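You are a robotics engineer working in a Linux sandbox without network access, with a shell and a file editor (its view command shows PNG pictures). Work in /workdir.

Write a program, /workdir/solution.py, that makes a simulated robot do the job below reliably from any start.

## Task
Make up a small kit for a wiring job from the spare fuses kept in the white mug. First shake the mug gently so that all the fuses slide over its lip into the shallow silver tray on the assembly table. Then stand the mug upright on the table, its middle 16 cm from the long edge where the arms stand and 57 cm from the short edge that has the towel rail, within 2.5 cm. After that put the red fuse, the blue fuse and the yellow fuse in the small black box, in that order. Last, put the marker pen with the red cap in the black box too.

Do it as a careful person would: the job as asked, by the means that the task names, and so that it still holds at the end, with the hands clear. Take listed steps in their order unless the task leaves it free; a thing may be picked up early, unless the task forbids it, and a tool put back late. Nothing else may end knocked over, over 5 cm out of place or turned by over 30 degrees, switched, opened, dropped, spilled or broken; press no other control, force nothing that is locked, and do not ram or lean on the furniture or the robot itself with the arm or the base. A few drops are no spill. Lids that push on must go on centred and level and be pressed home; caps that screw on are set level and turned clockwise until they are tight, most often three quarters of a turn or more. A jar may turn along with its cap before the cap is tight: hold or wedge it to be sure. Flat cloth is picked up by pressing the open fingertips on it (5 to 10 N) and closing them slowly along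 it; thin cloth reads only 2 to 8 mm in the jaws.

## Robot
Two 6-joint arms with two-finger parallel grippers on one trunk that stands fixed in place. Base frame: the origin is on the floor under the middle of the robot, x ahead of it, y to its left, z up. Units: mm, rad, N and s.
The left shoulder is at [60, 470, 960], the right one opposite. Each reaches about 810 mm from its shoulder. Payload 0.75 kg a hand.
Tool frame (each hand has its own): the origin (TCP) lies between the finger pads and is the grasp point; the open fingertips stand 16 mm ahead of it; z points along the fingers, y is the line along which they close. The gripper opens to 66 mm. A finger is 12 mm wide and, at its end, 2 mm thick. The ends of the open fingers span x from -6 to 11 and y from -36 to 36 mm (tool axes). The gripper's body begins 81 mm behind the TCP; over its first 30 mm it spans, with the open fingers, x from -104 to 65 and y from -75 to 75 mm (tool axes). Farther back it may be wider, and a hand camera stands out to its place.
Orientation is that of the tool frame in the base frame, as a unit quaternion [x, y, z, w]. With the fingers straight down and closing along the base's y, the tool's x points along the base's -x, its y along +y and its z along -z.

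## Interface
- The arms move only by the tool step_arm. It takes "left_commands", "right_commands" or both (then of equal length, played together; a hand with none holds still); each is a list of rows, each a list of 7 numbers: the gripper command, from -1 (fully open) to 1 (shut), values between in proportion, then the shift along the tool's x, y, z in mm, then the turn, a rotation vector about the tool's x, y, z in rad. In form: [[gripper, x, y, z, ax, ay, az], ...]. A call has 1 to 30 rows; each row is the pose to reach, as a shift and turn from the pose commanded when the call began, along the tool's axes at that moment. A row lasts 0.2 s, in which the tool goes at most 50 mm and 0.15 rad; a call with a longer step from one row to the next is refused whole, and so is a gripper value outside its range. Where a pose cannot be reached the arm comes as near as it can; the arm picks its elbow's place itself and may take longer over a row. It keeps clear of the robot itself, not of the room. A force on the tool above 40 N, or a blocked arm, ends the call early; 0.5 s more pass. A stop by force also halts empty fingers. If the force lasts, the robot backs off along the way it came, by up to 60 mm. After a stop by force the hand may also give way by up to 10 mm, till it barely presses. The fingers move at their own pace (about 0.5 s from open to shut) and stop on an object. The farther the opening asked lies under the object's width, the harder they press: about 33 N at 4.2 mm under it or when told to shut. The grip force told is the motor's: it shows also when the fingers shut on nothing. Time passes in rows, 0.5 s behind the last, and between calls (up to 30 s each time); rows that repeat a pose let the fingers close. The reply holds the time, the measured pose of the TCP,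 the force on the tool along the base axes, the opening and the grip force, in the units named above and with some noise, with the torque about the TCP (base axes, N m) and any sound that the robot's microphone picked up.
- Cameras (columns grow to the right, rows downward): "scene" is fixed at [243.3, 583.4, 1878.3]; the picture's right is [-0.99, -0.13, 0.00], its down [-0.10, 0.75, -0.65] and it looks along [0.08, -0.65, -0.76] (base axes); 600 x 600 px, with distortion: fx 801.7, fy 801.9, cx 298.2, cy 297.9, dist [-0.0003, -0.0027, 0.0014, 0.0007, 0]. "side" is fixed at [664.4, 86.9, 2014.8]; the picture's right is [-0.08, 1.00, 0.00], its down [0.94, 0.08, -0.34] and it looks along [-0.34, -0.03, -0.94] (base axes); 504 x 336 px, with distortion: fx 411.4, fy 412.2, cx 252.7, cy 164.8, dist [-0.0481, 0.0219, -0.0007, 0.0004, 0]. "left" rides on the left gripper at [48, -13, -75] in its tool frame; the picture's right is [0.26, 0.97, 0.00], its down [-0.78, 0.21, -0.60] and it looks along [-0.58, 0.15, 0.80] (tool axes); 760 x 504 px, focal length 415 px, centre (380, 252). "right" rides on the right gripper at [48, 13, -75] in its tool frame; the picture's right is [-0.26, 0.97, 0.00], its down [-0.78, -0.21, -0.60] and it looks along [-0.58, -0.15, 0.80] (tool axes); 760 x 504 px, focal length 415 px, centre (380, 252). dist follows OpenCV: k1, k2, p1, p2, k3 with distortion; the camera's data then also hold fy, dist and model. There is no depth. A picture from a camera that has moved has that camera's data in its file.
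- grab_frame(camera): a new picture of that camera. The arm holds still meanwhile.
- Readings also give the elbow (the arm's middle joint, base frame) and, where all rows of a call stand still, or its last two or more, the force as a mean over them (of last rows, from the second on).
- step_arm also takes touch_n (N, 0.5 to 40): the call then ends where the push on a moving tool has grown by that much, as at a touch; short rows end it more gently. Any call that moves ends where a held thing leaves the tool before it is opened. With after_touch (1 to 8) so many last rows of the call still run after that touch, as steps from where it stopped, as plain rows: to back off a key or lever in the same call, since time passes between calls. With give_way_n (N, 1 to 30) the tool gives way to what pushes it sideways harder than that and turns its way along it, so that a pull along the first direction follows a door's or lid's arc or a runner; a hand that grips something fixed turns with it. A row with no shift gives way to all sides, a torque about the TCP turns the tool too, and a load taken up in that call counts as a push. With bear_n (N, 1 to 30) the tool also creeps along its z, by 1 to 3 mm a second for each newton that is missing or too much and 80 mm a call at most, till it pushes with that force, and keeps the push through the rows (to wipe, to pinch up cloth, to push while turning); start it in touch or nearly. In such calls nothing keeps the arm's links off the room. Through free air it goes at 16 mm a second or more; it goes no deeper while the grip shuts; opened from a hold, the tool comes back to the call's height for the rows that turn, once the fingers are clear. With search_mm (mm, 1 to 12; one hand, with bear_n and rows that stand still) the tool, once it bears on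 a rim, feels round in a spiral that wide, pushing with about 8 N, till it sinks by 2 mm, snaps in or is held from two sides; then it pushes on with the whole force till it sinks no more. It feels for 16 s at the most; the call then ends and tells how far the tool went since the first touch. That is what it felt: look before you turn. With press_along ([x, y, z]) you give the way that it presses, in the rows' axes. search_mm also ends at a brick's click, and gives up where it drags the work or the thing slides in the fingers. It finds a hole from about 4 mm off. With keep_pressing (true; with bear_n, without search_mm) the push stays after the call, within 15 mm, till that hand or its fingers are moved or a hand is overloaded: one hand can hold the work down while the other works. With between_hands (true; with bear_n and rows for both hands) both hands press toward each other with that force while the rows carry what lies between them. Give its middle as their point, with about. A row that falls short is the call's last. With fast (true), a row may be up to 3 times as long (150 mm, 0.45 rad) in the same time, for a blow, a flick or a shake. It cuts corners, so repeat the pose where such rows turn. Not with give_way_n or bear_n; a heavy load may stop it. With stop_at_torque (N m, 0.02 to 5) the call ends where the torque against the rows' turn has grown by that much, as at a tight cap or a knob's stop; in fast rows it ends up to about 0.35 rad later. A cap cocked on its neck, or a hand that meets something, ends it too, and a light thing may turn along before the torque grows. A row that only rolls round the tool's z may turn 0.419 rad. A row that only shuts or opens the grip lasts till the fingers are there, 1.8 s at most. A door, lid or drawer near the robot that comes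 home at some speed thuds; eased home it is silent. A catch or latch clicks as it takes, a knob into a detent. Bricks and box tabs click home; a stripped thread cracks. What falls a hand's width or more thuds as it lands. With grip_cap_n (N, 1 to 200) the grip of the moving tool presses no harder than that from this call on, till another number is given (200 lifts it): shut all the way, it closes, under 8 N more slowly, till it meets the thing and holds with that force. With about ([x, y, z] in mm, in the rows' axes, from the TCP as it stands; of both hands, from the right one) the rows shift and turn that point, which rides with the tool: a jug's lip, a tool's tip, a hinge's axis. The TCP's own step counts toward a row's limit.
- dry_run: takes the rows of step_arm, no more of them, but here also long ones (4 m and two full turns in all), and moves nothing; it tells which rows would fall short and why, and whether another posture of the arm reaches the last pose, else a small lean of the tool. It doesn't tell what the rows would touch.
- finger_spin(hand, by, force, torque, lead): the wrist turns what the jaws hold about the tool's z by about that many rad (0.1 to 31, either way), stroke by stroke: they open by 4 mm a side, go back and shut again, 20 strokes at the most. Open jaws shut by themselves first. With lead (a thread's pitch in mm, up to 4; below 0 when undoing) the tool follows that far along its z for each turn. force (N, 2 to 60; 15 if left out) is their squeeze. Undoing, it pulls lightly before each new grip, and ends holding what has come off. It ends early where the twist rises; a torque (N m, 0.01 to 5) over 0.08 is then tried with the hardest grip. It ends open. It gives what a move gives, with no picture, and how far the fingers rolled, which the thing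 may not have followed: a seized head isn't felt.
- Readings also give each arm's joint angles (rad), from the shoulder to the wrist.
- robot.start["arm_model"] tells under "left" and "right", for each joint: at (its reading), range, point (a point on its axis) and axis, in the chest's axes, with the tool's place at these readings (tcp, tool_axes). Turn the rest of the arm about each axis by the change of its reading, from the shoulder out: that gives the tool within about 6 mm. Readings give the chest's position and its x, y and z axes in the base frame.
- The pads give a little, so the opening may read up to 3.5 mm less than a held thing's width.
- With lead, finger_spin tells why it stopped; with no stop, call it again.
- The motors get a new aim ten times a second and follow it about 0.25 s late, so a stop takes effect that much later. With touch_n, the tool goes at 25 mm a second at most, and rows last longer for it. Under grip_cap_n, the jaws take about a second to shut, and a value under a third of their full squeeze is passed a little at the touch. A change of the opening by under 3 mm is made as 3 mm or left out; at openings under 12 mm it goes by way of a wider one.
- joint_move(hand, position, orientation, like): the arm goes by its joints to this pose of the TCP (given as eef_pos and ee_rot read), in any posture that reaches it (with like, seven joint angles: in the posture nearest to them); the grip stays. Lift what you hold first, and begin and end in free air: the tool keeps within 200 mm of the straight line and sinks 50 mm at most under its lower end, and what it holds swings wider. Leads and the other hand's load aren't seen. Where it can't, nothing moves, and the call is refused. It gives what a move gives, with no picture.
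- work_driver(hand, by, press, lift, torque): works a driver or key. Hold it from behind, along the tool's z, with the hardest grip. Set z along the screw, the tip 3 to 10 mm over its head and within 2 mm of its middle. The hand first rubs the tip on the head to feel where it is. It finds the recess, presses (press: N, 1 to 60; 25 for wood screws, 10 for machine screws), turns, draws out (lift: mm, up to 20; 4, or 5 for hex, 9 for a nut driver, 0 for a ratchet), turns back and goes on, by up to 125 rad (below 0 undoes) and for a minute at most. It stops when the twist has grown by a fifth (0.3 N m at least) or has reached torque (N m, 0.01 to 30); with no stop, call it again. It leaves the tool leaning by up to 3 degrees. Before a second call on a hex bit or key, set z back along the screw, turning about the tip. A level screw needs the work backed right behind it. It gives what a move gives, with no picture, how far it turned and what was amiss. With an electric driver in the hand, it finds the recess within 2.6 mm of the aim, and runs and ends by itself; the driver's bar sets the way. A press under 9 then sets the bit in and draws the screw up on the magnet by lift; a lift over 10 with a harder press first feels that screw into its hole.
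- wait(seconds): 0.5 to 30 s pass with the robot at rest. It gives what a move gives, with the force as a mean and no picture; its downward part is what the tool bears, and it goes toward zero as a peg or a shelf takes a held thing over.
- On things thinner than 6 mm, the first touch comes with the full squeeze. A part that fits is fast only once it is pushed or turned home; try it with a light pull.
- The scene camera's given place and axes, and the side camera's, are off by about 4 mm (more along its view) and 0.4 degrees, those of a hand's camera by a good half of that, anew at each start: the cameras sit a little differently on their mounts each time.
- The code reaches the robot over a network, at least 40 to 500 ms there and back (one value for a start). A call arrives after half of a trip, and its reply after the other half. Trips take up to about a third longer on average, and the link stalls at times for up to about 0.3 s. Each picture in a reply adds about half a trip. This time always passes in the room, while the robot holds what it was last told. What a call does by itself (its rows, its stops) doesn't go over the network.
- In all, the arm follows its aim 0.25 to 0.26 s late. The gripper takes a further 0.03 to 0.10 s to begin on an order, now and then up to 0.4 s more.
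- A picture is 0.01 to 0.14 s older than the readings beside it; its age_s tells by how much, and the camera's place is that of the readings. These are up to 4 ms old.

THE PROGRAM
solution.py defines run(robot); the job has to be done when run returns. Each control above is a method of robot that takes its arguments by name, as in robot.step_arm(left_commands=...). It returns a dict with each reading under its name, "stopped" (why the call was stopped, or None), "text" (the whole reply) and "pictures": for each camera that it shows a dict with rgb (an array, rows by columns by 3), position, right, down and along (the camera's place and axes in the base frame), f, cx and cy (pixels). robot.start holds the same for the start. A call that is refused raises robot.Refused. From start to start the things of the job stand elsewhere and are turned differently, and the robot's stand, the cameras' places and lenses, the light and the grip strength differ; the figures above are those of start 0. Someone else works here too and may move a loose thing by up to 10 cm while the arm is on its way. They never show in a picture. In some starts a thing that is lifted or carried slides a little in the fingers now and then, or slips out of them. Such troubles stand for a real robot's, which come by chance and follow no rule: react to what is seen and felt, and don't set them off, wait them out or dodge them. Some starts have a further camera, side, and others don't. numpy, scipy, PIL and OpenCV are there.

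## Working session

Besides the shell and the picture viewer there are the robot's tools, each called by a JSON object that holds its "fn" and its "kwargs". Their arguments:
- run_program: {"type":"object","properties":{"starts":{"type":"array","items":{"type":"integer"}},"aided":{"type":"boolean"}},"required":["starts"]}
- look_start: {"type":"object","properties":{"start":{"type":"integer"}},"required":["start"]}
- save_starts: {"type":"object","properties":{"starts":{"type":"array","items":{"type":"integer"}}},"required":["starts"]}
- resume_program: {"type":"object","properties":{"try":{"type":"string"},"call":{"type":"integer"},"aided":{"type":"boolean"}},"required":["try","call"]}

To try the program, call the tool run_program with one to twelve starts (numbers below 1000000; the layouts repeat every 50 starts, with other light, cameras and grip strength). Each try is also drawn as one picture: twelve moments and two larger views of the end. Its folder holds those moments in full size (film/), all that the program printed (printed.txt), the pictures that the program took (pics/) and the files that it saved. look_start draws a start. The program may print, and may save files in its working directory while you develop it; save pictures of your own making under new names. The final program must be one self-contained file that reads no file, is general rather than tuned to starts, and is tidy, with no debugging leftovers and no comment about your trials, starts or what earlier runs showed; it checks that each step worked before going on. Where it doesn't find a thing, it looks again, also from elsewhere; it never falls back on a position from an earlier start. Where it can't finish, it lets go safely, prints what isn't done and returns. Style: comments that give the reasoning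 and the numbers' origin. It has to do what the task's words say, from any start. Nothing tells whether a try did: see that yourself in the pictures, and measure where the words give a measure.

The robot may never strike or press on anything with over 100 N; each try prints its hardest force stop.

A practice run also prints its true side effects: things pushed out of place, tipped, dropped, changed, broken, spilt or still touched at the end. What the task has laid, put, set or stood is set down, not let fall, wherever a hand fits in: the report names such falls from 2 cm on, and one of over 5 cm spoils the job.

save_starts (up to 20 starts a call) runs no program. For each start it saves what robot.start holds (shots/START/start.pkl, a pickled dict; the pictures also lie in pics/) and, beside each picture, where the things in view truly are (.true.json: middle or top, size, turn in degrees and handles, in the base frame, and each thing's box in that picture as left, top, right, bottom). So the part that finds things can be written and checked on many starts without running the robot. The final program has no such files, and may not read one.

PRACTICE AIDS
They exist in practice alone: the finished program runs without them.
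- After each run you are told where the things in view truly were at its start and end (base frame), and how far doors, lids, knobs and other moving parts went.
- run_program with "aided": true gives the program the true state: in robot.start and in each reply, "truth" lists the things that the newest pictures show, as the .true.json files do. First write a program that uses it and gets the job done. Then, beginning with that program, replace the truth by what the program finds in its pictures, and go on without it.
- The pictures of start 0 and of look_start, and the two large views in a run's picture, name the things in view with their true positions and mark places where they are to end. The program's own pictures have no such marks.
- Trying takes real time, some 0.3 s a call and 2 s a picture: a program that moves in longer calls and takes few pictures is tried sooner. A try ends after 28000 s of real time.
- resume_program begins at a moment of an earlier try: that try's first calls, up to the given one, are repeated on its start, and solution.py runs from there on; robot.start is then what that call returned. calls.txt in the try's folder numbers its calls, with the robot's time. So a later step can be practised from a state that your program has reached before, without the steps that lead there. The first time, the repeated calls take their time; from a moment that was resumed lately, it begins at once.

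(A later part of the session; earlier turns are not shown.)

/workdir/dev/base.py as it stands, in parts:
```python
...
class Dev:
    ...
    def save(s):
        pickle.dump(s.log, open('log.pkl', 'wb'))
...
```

```bash
cd /workdir; wc -l src/*.py; cat src/60_job.py
```

```text
   19 src/00_head.py
  103 src/10_geometry.py
  339 src/20_vision.py
   87 src/30_model.py
  212 src/40_arm.py
  185 src/50_plans.py
  607 src/60_job.py
 1552 total


# ----------------------------------------------------------------------------------- the job

FROM_LONG_EDGE, FROM_SHORT_EDGE = 160.0, 570.0
# True fits have a quality of about 0.8 and chance ones of 0.5. Less will do where a thing is expected.
SURE, FOUND, FAINT = 0.76, 0.64, 0.57
RISKY = 15.0    # the cost of a plan that all but touches something
# How far a hand's camera stands from a thing to find it, and how slanted it looks. The mug shows its
# handle best from aside; into the tray and the box one looks as steeply as the arm can.
SIGHTS = {"mug": (260, 43 * DEGREE), "tray": (260, 10 * DEGREE), "box": (260, 0), "pen": (250, 20 * DEGREE)}
# Something that a hand can do to a fuse, and the cost of getting at the wanted one that way.
Way = namedtuple("Way", "cost action arm name plan")


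class Job:
    """The right hand fills the box; the mug goes to the hand that can pour it more easily.

    Each step is written as one go that starts from whatever state it finds and returns True once it
    has seen its result; `persist` repeats it after a setback.
    """

    def __init__(self, robot):
        self.robot = robot
        self.left, self.right = self.arms = Arm(robot, "left"), Arm(robot, "right")
        self.things = {}           # the latest fit of everything that has been seen
        self.setbacks = 0          # within the present step
        self.tried = []            # what that step has tried so far
        self.mug_spot = None       # where the mug belongs, as the fixed camera sees it
        self.mug_goal = None       # the pose to set it down in, as the hand that holds it sees it
        self.drift = 0 * UP        # how far that hand's readings are off the fixed camera's
        self.stances = []          # those that the mug has gone through, to go back the same way
        self.slid = 0 * UP         # how far a hand has slid the tray from its place

    def persist(self, step, goes=30):
        self.setbacks, self.tried, troubled = 0, [], False
        for _ in range(goes):
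            try:
                if troubled:
                    self.recover()
                troubled = False
                if step():
                    return True
            except (Setback, self.robot.Refused) as trouble:
                print("Setback:", trouble)
                self.setbacks, troubled = self.setbacks + 1, True
        return False

    def recover(self):
        """Takes stock of what each hand still holds, and gets it out from among things."""
        for arm in self.arms:
            arm.set_opening(arm.opening, arm.force)
            if arm.held and arm.width < 3:
                place, axes = arm.load_pose()
                self.things[arm.held] = Fit(np.r_[place[:2], self.things[arm.held].place[2]], heading_of(axes[:, 0]))
                arm.held = None
            if not arm.held and arm.opening == 0 and arm.width > 2:
                arm.set_opening(arm.width + 10)
            stopped, arm.stopped = arm.stopped, False
            if stopped and arm.at[2] < 0.8:
                arm.fold()
            arm.withdraw()

    # Moving about

    def planner(self, arm, without=()):
        other = self.left if arm is self.right else self.right
        solids = hand_solids(other.place, other.axes)
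        for name, fit in self.things.items():
            if name in PARTS and name not in (*without, arm.held, other.held):
                solids += solids_of(name, *pose_of(name, fit))
        return Planner(arm, solids, min(self.setbacks, 4))

    def grasp(self, arm, name, without=()):
        return self.planner(arm, [name, *without]).grasp(name, self.things[name])

    def travel(self, arm, place, axes):
        if length(place - arm.place) > 15 or length(rotvec(arm.axes.T @ axes)) > 0.1:
            arm.follow(self.planner(arm).route(place, axes), 20 if arm.held else 35)

    def park(self, *arms):
        """In front of its shoulder and well over the table, a hand hides nothing from the fixed cameras."""
        for arm in arms:
            self.travel(arm, np.r_[300, arm.shoulder[1], TABLE + 240], tool_axes(0, np.pi / 2))

    def steer(self, arm, name, plan, stations):
        """Closes in on a planned pose at a thing, and returns that pose as corrected at each station."""
        place, axes = plan.place, rot(arm.tilt) @ plan.axes if name in LOOSE else plan.axes
        self.travel(arm, place + way_back(axes, plan.rise, stations[0] + 15), axes)
        if not arm.held:
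            arm.set_opening(plan.opening)
        for station, doubt in zip(stations, (1, 0.4)):
            arm.way_out = place + way_back(axes, plan.rise, stations[0]), axes, plan.rise
            arm.line(place + way_back(axes, plan.rise, station), axes, 8)
            view, last = arm.look(), self.things[name]
            if arm.held == "pen":
                load = place + axes @ arm.grip[0], axes @ arm.grip[1]
                self.check_grip(arm, view)
                place, axes = arm.holding_at(*load)
            # The hand's error changes with its posture, and most where it turns sideways for the mug.
            shift, lift = (15, 15) if name == "mug" and doubt == 1 else (9 * doubt, 1 + 4 * doubt)
            fit = refine(self.masked(view, name, arm.tilt), name, last, shift, 6 * DEGREE * doubt, lift,
                         tilt=(5 if name in FUSES else 2.5) * DEGREE * doubt)
            if name in FUSES and doubt == 1 and fit.quality < 0.85:    # from so near, the true pose fits to 0.9
                fit = max(fit, find_fuse(view, name, self.room_at(last.place)) or fit, key=lambda fit: fit.score)
            moved = length((fit.place - last.place)[:2]) > 5 + 30 * doubt
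            if fit.seen < 0.2 and doubt < 1 and not moved:    # the fingers hide it by now
                break
            if moved or fit.quality < FAINT:
                raise Setback(f"the {name} isn't where it was")
            self.things[name], turn = fit, rotvec(pose_of(name, fit)[1] @ pose_of(name, last)[1].T)
            if name in LOOSE and length(turn) > 18 * DEGREE:
                raise Surprise(f"the {name} lies otherwise than it seemed")
            place, axes = fit.place + rot(turn * UP) @ (place - last.place), rot(turn * UP) @ axes
        return place, axes

    # Finding things

    def room_at(self, place):
        """The space that a fuse here lies in: the tray, the box or the table's near strip."""
        edge = self.things["edge"]
        rooms = [room_in(name, self.things[name]) for name in SIZES]
        strip = Solid(edge.place + 130 * flat(edge.heading) + 50 * UP, (130, 1000, 50), axes=edge.axes)
        return next((room for room in rooms if gap(room, place) < 3), strip)

    def masked(self, view, name, tilt):
        """The view with all that may hide this thing covered. What is loose doesn't show the camera's
        tilt error, so the known `tilt` is taken out for it."""
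        for arm in self.arms:
            if arm.held:
                view.cover(arm.place + arm.load_points() @ arm.axes.T)
        if name in LOOSE:
            view.level(tilt)
            for container in SIZES:
                hide_walls(view, container, self.things[container])
        if name in FUSES:
            view.paint_over(FUSES[name], self.things[name].place)
        return view

    def view_from(self, arm, target, distance, slant):
        plan = self.planner(arm).viewpoint(target, distance, slant)
        self.travel(arm, plan.place, plan.axes)
        if not arm.held and arm.opening < OPEN:
            arm.set_opening(OPEN)
        return arm.look()

    def fixed_view(self, camera):
        return View(self.robot.grab_frame(camera=camera)["pictures"][camera])

    def fixed_views(self):
        self.park(*self.arms)
        return (self.fixed_view(camera) for camera in ("scene", "side") if camera in self.robot.start["pictures"])

    def sweep(self):
        """Views of the table's near strip from the hands, one after the other."""
        for arm, y in ((self.right, -350), (self.right, -150), (self.right, 50), (self.left, 250)):
            self.park(*(other for other in self.arms if other is not arm))
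            yield self.view_from(arm, np.array([self.things["edge"].place[0] + 130, y, TABLE]), 380, 25 * DEGREE)

    def pick_out(self, view, name, around, spans, tilt=0 * UP):
        """Notes where a thing is within these spans in x and y, and tells whether it was there at all."""
        headings = np.arange(0, 180 if name in SIZES else 360, 20 if name == "mug" else 10) * DEGREE
        height = TABLE + PEN_SIZE[2] / 2 if name == "pen" else TABLE
        tries = grid(*(np.arange(*span, 8) for span in spans), [height], headings) + [*around[:2], 0, 0]
        pixels = self.masked(view, name, tilt).pixels(tries[:, :3])
        tries = tries[((pixels > 0) & (pixels < view.open.shape[::-1])).all(axis=1)]
        if len(tries):
            fit = search(view, name, tries[:, :3], tries[:, 3])
            expected = name in self.things and length(fit.place - self.things[name].place) < 25
            # Shut fingers leave only a quarter of the box in view; chance fits to so little reach 0.82.
            if fit.quality > (FAINT if expected else FOUND) and fit.seen > (0.2 if fit.quality > 0.86 else 0.3):
                self.things[name] = fit
                return True
        return False

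    def survey(self, *names):
        """Finds things anywhere on the near half of the table."""
        spans = (0, 400), (-640, 500)    # from the long edge in front of the robot, as far as a hand reaches
        for view in chain(self.fixed_views(), self.sweep()):
            names = [name for name in names if not self.pick_out(view, name, self.things["edge"].place, spans)]
            if not names:
                return
        raise Setback(f"can't find the {names[0]}")

    def locate(self, arm, name):
        """Finds a thing with a hand's camera, and returns a view that has it in the middle. Someone may
        have moved it by 10 cm since it was last seen."""
        for _ in range(3):
            last = self.things[name]
            view = self.view_from(arm, last.place, *SIGHTS[name])
            if not self.pick_out(view, name, last.place, [(-128, 129)] * 2, arm.tilt):
                self.survey(name)
            elif length(self.things[name].place - last.place) < 40:
                arm.tilt = arm.tilt if name in LOOSE else self.things[name].tilt
                return view
        raise Setback(f"can't get a good look at the {name}")

    def fuses_in(self, container):
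        """The names of the fuses that show in the tray or the box; their fits are noted."""
        view, names = self.locate(self.right, container), []
        view.level(self.right.tilt)
        hide_walls(view, container, self.things[container])
        for name in FUSES:
            fuse = find_fuse(view, name, room_in(container, self.things[container]))
            if fuse and fuse.quality > FOUND:
                self.things[name] = fuse
                names.append(name)
        return names

    def topmost(self, lying):
        """Which of these fuses in the tray lies so high that it may hide another, if any."""
        heights = {name: self.things[name].place[2] - self.things["tray"].place[2] - FLOOR for name in lying}
        return max((name for name in lying if heights[name] > FUSE_BODY[2]), key=heights.get, default=None)

    def check_grip(self, arm, view):
        """Measures how the mug or the pen sits in the fingers: it droops, and it may slide."""
        name, (place, axes) = arm.held, arm.load_pose()
        guess = fit_of(place, axes)
        if name == "mug":
            guess = guess._replace(place=arm.place + rot(-guess.tilt) @ (place - arm.place))
        fit = refine(view, name, guess, 5, 4 * DEGREE, 4, 12 * DEGREE)
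        if fit.quality > 0.5 and (name == "mug" or length(np.cross(fit.place - place, axes[:, 0])) < 10):
            arm.take_on(name, *(pose_of(name, fit) if name == "pen" else apparent_pose(arm.place, fit)))

    def get_bearings(self):
        """Finds the table's two edges and the things on it."""
        self.things["edge"] = edge = max(map(find_long_edge, self.fixed_views()), key=lambda fit: fit.quality)
        self.survey("mug", "tray", "box", "pen")
        # No fixed camera shows the corner with the towel rail well; it lies somewhat left of the left
        # shoulder. It is found from above, and measured from so near that the hand's errors hardly count.
        place = edge.place + self.left.shoulder[1] * flat(edge.heading + np.pi / 2)
        self.travel(self.left, place + (-25, (90, 190, 10)[self.setbacks % 3], 240), tool_axes(5 * DEGREE, np.pi / 2))
        tries = grid(range(-40, 41, 5), range(-20, 441, 5), [0], np.arange(-6, 7, 2) * DEGREE) + [*place, edge.heading]
        far = search(self.left.look(), "corner", tries[:, :3], tries[:, 3], tilt=1.5 * DEGREE)
        guess = Fit(np.r_[far.place[:2], TABLE], edge.heading)
        if far.quality < FOUND or abs((far.place - edge.place) @ flat(edge.heading)) > 30:    # as the rail's corner is
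            raise Setback("can't find the table's corner")
        self.travel(self.left, guess.place + (0, -30, 70), tool_axes(45 * DEGREE, np.pi / 2))
        corner, mug = refine(self.left.look(), "corner", guess, 15, 3 * DEGREE), self.things["mug"]
        if corner.quality < FOUND:
            raise Setback("the table's corner doesn't show from near")
        out, along = flat(edge.heading), flat(edge.heading + np.pi / 2)
        off = ((FROM_LONG_EDGE - (mug.place - edge.place) @ out) * out
               + ((corner.place - mug.place) @ along - FROM_SHORT_EDGE) * along)
        # The two cameras' errors alone come to as much as 24 mm, so less is no sign of the mug being off.
        self.mug_spot = mug.place + off * ramp(length(off), 24, 34)
        return True

    # The mug

    def mug_shift(self):
        """How far the mug has to move. Its handle doesn't show from afar when it is in front of the
        mug, so the heading that was last known stands."""
        heading = self.things["mug"].heading
        self.survey("mug", "tray")
        mug = self.things["mug"] = self.things["mug"]._replace(heading=heading)
        # Part of the 25 mm allowed may be spent on keeping clear of the tray.
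        offsets = grid(range(-12, 13, 3), range(-12, 13, 3), [0])
        tray = solids_of("tray", *pose_of("tray", self.things["tray"]))
        cost = crowding(tray, outline("mug"), self.mug_spot + offsets, np.eye(3), room=12) + (length(offsets) / 8) ** 2
        return self.mug_spot + offsets[cost.argmin()] - mug.place

    def mug_cost(self, arm, shift, to_pour):
        """How hard it would be for this arm to take the mug, to pour if asked, and to set it down."""
        mug, twin = self.things["mug"], copy(arm)
        planner = self.planner(arm, ["mug"])
< truncated lines 275-331 >
... arm.set_opening(34)    # the inner finger is then halfway between the handle and the wall
        arm.withdraw()

    def tray_stays(self, arm, first):
        """Whether the tray's edges still show as in the first view, where the arm doesn't hide them."""
        view, first = self.fixed_view("scene"), copy(first)
        arm.hide_in(view)
        first.open = view.open
        pose = pose_of("tray", self.things["tray"])
        before, now = (one.quality(SHAPES["tray"], *pose, 1.5)[0] for one in (first, view))
        return before - now < 0.22    # halfway from a true fit down to a chance one

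    def pour(self):
        """Shakes the mug out over the tray, as long as that is seen to stay put, and sets it down."""
        for arm in self.arms:
            if arm.held == "mug":
                self.set_mug_down(arm)
            elif arm.held:
                self.put(arm, "tray")
        if "shaken" in self.tried:
            self.park(self.left)
            lying = self.fuses_in("tray")
            missing, twice = [name for name in FUSES if name not in lying], self.tried.count("shaken") > 1
            # After a second shaking, one that doesn't show either lies under another or has bounced out.
            if not missing or (twice and self.topmost(lying)):
                return True
            if twice:
                self.fetch_fuse(missing[0])
                return False
        shift, first = self.mug_shift(), self.fixed_view("scene")
        arm = self.take_mug(shift, to_pour=True)
        stances, _ = self.planner(arm).pour(self.stances[-1], self.things["tray"])
        self.swing_mug(arm, stances[0], 12)
        for stance in stances[1:]:
            if self.tried.count("alarm") < 3 and not self.tray_stays(arm, first):    # three in a row are false
                self.tried.append("alarm")
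                raise Setback("the tray seems to have been moved")
            self.swing_mug(arm, stance, 4, wobble=6 * flat(stance[2]))
        self.tried.append("shaken")
        return False

    def stand_mug(self, within):
        """Checks that the mug stands within so many mm of its place, and stands it there if not.

        A miss under 25 mm comes from how the mug hangs in the fingers and tends to recur, so the next
        go aims past by half of it. Each go is also a risk, and has to be worth more than the last.
        """
        for arm in self.arms:
            if arm.held:
                self.set_mug_down(arm)
        shift = self.mug_shift()
        if length(self.mug_spot - self.things["mug"].place) < min(within + 2 * len(self.tried), 21):
            return True
        self.tried.append(shift * (length(shift) < 25))
        self.take_mug(shift + np.sum(self.tried, axis=0) / 2)
        return False

    # The box

    def take(self, arm, name, plan):
        """Lifts a fuse or the pen."""
        depth = -1.5 if self.topmost([name]) else 2    # deeper, the fingertips would pinch a fuse under it too
        place, axes = self.steer(arm, name, plan, (70, 30))
        if arm.press(place - depth * UP, axes) > 9:
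            raise Setback(f"a finger landed beside the {name} on something else")
        arm.set_opening(0, force=25 if name == "pen" else 15, rows=6)
        # The pads give by up to 3.5 mm. With a wall or a second fuse in them, the width is none of the thing's own.
        if not any(-3.6 < arm.width - width < 2 for width in WIDTHS[name]) or arm.width > plan.opening - 2:
            raise Setback(f"the fingers didn't close on the {name} alone")
        arm.take_on(name, *pose_of(name, self.things[name]))
        arm.withdraw()
        if arm.width < 3:
            raise Setback(f"the {name} slipped out")

    def put(self, arm, container):
        """Lays what the hand holds on the floor of the tray or the box."""
        name = arm.held
        if self.setbacks and self.tried[-1:] == ["put"]:
            self.locate(arm, container)
        self.tried.append("put")
        fit = self.things[container]
        plan = self.planner(arm).drop(container, fit, self.right.shoulder if container == "tray" else fit.place)
        rim = SIZES[container][2] - FLOOR
        place, axes = self.steer(arm, container, plan, (rim + 40, rim + 14))
        # It may come to rest on a fuse that stands on edge, or have turned in the fingers, but not on the rim.
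        if arm.press(place - 4 * UP, axes) > min(32, rim - 4):
            raise Setback(f"the {name} didn't get down into the {container}")
        self.things[name], arm.held = fit_of(*arm.load_pose()), None
        self.tried.append(f"let go in the {container}")
        arm.set_opening(plan.opening)
        if container == "box" and plan.opening < 20:    # a fuse left on edge would be in the pen's way: tip it over
            arm.line(arm.place + 10 * UP, axes, 5)
            arm.line(arm.place + np.copysign(16, (fit.place - place) @ axes[:, 1]) * axes[:, 1], axes, 5)
        arm.withdraw()

    def inward(self, name):
        """A shift of a fuse by its own length toward the tray's middle."""
        return 30 * flat(heading_of(self.things["tray"].place - self.things[name].place))

    def draw_out(self, arm, name, plan):
        """Draws a fuse away from the walls under the shut fingertips."""
        shift = self.inward(name)
        place, axes = self.steer(arm, name, plan._replace(opening=44), (70, 35))    # shut, they would hide it
        arm.set_opening(0)
        if arm.width > 2:
            raise Setback(f"the fingers shut on something over the {name}")
        height = np.ptp(outline(name) @ self.things[name].axes[2])
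        short, free = arm.press(place - FUSE_BODY[2] * UP, axes), arm.trail()
        if short > height + 9:
            raise Setback(f"the fingertips didn't get down to the {name}")
        if short > 3:    # on the tray's floor they would drag the tray along
            arm.line(arm.place - 7 * UP, axes, 4)    # that presses with some 7 N
        arm.line(arm.place + shift, axes, 4)
        arm.line(arm.place + 2 * UP, axes, 4, trail=free)
        arm.way_out = arm.place + way_back(axes, RISE, 70), axes, RISE
        arm.withdraw()

    def slide_tray(self, plan, shift):
        """Slides the tray by its wall with the right hand."""
        arm = self.right
        place, axes = self.steer(arm, "tray", plan, (70, 30))
        if arm.press(place, axes) > 8:
            raise Setback("a finger landed on the tray's rim")
        arm.set_opening(0, force=15, rows=6)
        if not 2 < arm.width < 6:
            raise Setback("the fingers missed the tray's wall")
        tray, start = self.things["tray"], arm.place
        try:
            arm.line(start + shift, arm.axes, 5)
        finally:
            shift = (arm.place - start) * (1, 1, 0)
            self.things["tray"], self.slid = tray._replace(place=tray.place + shift), self.slid + shift
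            arm.way_out = arm.place + way_back(axes, plan.rise, 70), axes, plan.rise
        arm.set_opening(plan.opening)
        arm.withdraw()

    def pull_tray(self, wanted):
        """Slides the tray as nearly by `wanted` as the things round it and the table's edge allow.
        Tells whether there was anything to gain."""
        arm, tray, edge = self.right, self.things["tray"], self.things["edge"]
        self.locate(arm, "pen")
        plan, staying = self.planner(arm).wall(tray, wanted), self.planner(arm, ["tray", *FUSES]).solids
        shifts = grid(range(-100, 101, 5), range(-100, 101, 5), [0])
        cost = length(shifts - wanted) / 10 + strain(arm.joints(plan.place + shifts, plan.axes))
        cost += 100 * ((tray.place + shifts - edge.place) @ flat(edge.heading) < 100)    # half its diagonal
        for way in (shifts / 2, shifts):
            cost += crowding(staying, outline("tray"), tray.place + way, rot(tray.heading * UP), room=8)
            cost += crowding(staying, arm.points(plan.opening), plan.place + way, plan.axes, room=3)
        shift = shifts[cost.argmin()]
        worthwhile = length(wanted - shift) < length(wanted) - 15 and plan.cost < RISKY
        if worthwhile:
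            self.slide_tray(plan, shift)
        return worthwhile

    def put_tray_back(self):
        """Slides the tray back the way it came, all but 12 mm, which keeps it off the mug."""
        if length(self.slid) < 25:
            return True
        self.locate(self.right, "tray")
        shift = -self.slid * (1 - 12 / length(self.slid))
        plan = self.planner(self.right).wall(self.things["tray"], shift)
        if plan.cost > 2 * RISKY:
            raise Setback("there is no safe hold on the tray")
        self.slide_tray(plan, shift)
        return False

    def fetch_fuse(self, name, seen_in_box=False):
        """Looks for this fuse and goes at it, anew if a nearer look shows that it lies otherwise."""
        lying = self.fuses_in("tray")
        if name not in lying:
            name = self.topmost(lying) or name
        if name not in lying and seen_in_box:    # it came along with an earlier one, so it goes in anew, in its turn
            self.tried.append("anew")
        elif name not in lying:
            self.find_lost(name)
        self.park(self.left)
        for _ in range(3):
            try:
                return self.get_at(name, lying)
            except Surprise:
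                for arm in self.arms:
                    arm.withdraw()
        raise Setback(f"can't make out how the {name} lies")

    def get_at(self, name, lying):
        """Takes this fuse; or, if it lies badly, does what makes it easiest to take next time.

        Each detour is priced by the handling that it adds: 4 to lay a neighbour aside, 6 for the left
        hand to pass a fuse on by way of the tray, and 9 to draw it clear, which is the least sure.
        """
        fit, ways = self.things[name], []
        offsets = {other: self.things[other].place - fit.place for other in lying if other != name}
        covered = sum(offset[2] > 3 and length(offset[:2]) < 25 for offset in offsets.values())
        nearer = (self.right.shoulder - fit.place) * (1, 1, 0)
        for arm, detour in ((self.right, 0), (self.left, 6)):
            plan = self.grasp(arm, name)
            ways.append(Way(plan.cost + detour + 10 * covered, self.take, arm, name, plan))
            if name not in lying or (ways[0].cost < 6 and not self.tried):
                continue
            # From 570 mm on the hand has to lean, and by 660 mm so far that the walls are mostly in its way.
            too_far = length(nearer) > (660 if plan.cost < RISKY else 570)
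            if arm is self.right and too_far and self.pull_tray(100 * nearer / length(nearer)):
                return
            for other in (other for other, offset in offsets.items() if length(offset) < 60):
                plan, then = self.grasp(arm, other), self.grasp(self.right, name, [other])
                ways.append(Way(plan.cost + then.cost + detour + 4, self.take, arm, other, plan))
            plan = self.planner(arm, [name]).fingertip(fit, self.inward(name))
            ways.append(Way(plan.cost + detour + 9, self.draw_out, arm, name, plan))

        def price(way):
            """A knock is worse than a detour, and what has been tried in vain is less promising."""
            return way.cost + max(way.plan.cost - RISKY, 0) + 4 * self.tried.count((way.action, way.arm, way.name))

        best = min((way for way in ways if way.plan.cost < 2 * RISKY), key=price, default=None)
        if not best:
            raise Setback(f"there is no safe way to get at the {name}")
        self.tried.append((best.action, best.arm, best.name))
        self.park(*(arm for arm in self.arms if arm is not best.arm))
        best.action(best.arm, best.name, best.plan)

    def find_lost(self, name):
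        """Looks for a fuse on the table: first where it was last known, then all along. Other things
        there have its colour too, so only a good fit counts."""
        last = self.things.get(name, self.things["tray"])
        for view in chain([self.view_from(self.right, last.place, 300, 20 * DEGREE)], self.sweep()):
            for other in ("pen", "box"):
                place, axes = pose_of(other, self.things[other])
                view.cover(place + outline(other) @ axes.T, 12)
            fit = find_fuse(view, name, self.room_at(self.things["edge"].place))
            if fit and fit.quality > SURE:
                self.things[name] = fit
                return
        raise Setback(f"can't find the {name}")

    def box_up(self, name):
        """Puts a fuse or the pen in the box, or checks that it is there."""
        for arm in self.arms:
            if arm.held:
                self.put(arm, "box" if arm is self.right and arm.held == name else "tray")
                return False
        self.park(self.left)
        seen = name in self.fuses_in("box")
        if name in FUSES:
            # A glint on the rim may pass for a fuse, so one look counts only if the hand has put it there.
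            if seen and ("let go in the box" in self.tried or self.tried.count("anew") > 2):
                return True
            self.fetch_fuse(name, seen)
            return False
        self.locate(self.right, name)
        box, (place, axes) = self.things["box"], pose_of(name, self.things[name])
        ends = place + np.outer((-1, 1), axes[:, 0]) * PEN_SIZE[0] / 2
        # With an end on the rim, the pen would be 9 mm higher than that.
        if gap(room_in("box", box), ends).max() < 6 and ends[:, 2].max() < box.place[2] + BOX_SIZE[2] + 2:
            return True
        self.take(self.right, name, self.grasp(self.right, name))
        return False

    def clear_away(self):
        """Sets down whatever is still held, and takes both hands back."""
        self.recover()
        for arm in self.arms:
            if arm.held == "mug":
                self.set_mug_down(arm)
            elif arm.held:
                arm.press(np.r_[arm.place[:2], TABLE], arm.axes)
                arm.held, arm.way_out = None, (arm.place + 80 * UP, arm.axes, 0)
                arm.set_opening(arm.width + 10)
                arm.withdraw()
        self.park(*self.arms)
        return True


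def run(robot):
    job = Job(robot)
    steps = [("find the table's edges and the things", job.get_bearings),
             ("shake the fuses into the tray", job.pour),
             ("stand the mug at its place", partial(job.stand_mug, 14)),
             *[(f"put the {name} in the box", partial(job.box_up, name)) for name in FUSES],
             ("put the pen in the box", partial(job.box_up, "pen")),
             ("leave the tray at its place", job.put_tray_back),
             ("check that the mug still stands at its place", partial(job.stand_mug, 21))]
    while steps and job.persist(steps[0][1]):
        steps.pop(0)
    job.persist(job.clear_away, goes=3)
    print("Not done: " + "; ".join(what for what, _ in steps) if steps else "All done.")
```

```bash
cd /workdir; cat > dev/ms.py <<'EOF'
import sys
from PIL import Image, ImageDraw
run=sys.argv[1]; cols=int(sys.argv[2]); sc=float(sys.argv[3]); names=sys.argv[4:]
import glob
ims=[]
for n in names:
    f=glob.glob(f'/workdir/runs/{run}/pics/{int(n):03d}_*.png')[0]
    im=Image.open(f).convert('RGB'); im=im.resize((int(im.width*sc),int(im.height*sc)))
    ImageDraw.Draw(im).text((4,4),n,fill=(255,255,0)); ims.append(im)
w=max(i.width for i in ims); h=max(i.height for i in ims)
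out=Image.new('RGB',(w*cols,h*((len(ims)+cols-1)//cols)))
for k,i in enumerate(ims): out.paste(i,(w*(k%cols),h*(k//cols)))
out.save('/workdir/v/a.png')
EOF
python dev/ms.py 048_start2048 4 0.5 083 088 090 104 106 128 132 137 143 145 159 167 169 184 191 197 202 209 212 258
```

```text
(no output)
```

View /workdir/v/a.png

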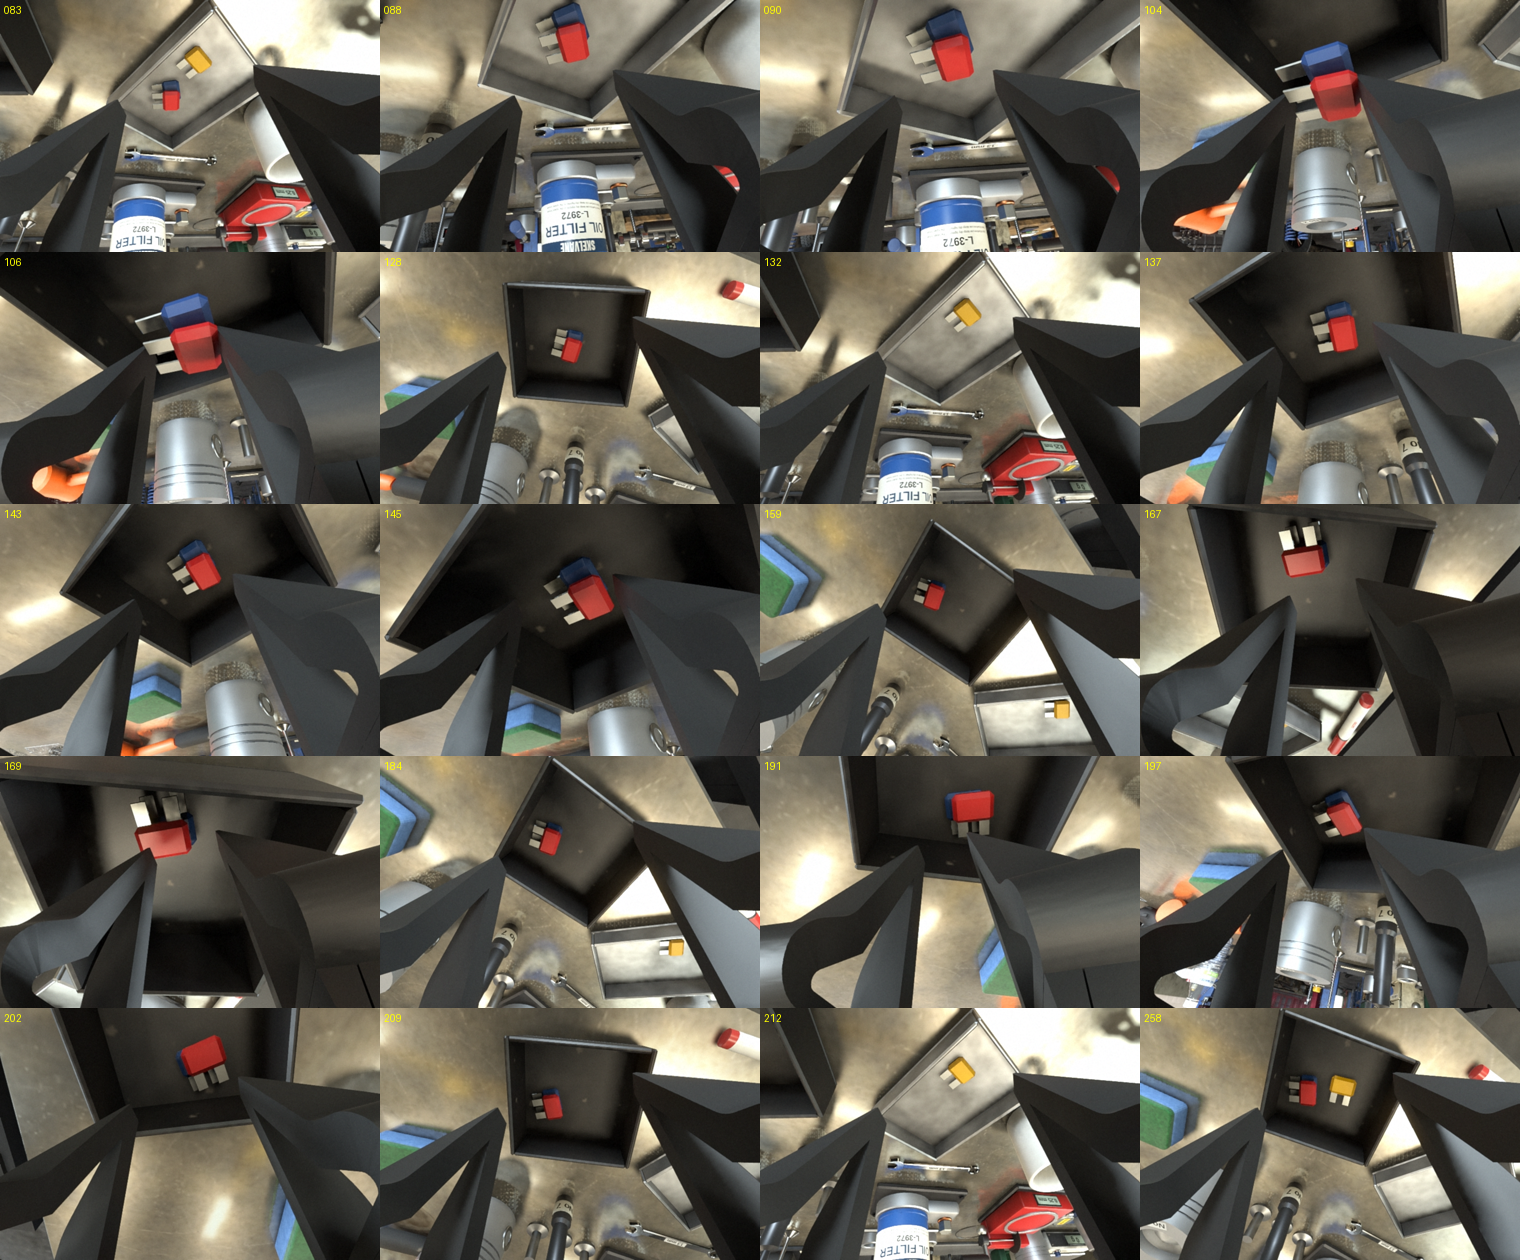

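```bash
cd /workdir; for s in 2047 2050; do cat runs/048_start$s/printed.txt; done; python - <<'EOF'
from PIL import Image
a=[Image.open(f'/workdir/runs/048_start{s}/film.png').convert('RGB').crop((0,0,1280,600)) for s in (2047,2050)]
o=Image.new('RGB',(1280,1200)); o.paste(a[0],(0,0)); o.paste(a[1],(0,600)); o.save('/workdir/v/a.png')
EOF
```

```text
Setback: the right arm was stopped: stopped in row 10 (right hand): the held thing left the tool; the commanded pose is now the measured one
All done.
Setback: the right arm was stopped: stopped in row 22 (right hand): the held thing left the tool; the commanded pose is now the measured one
Setback: can't find the blue fuse
All done.
```

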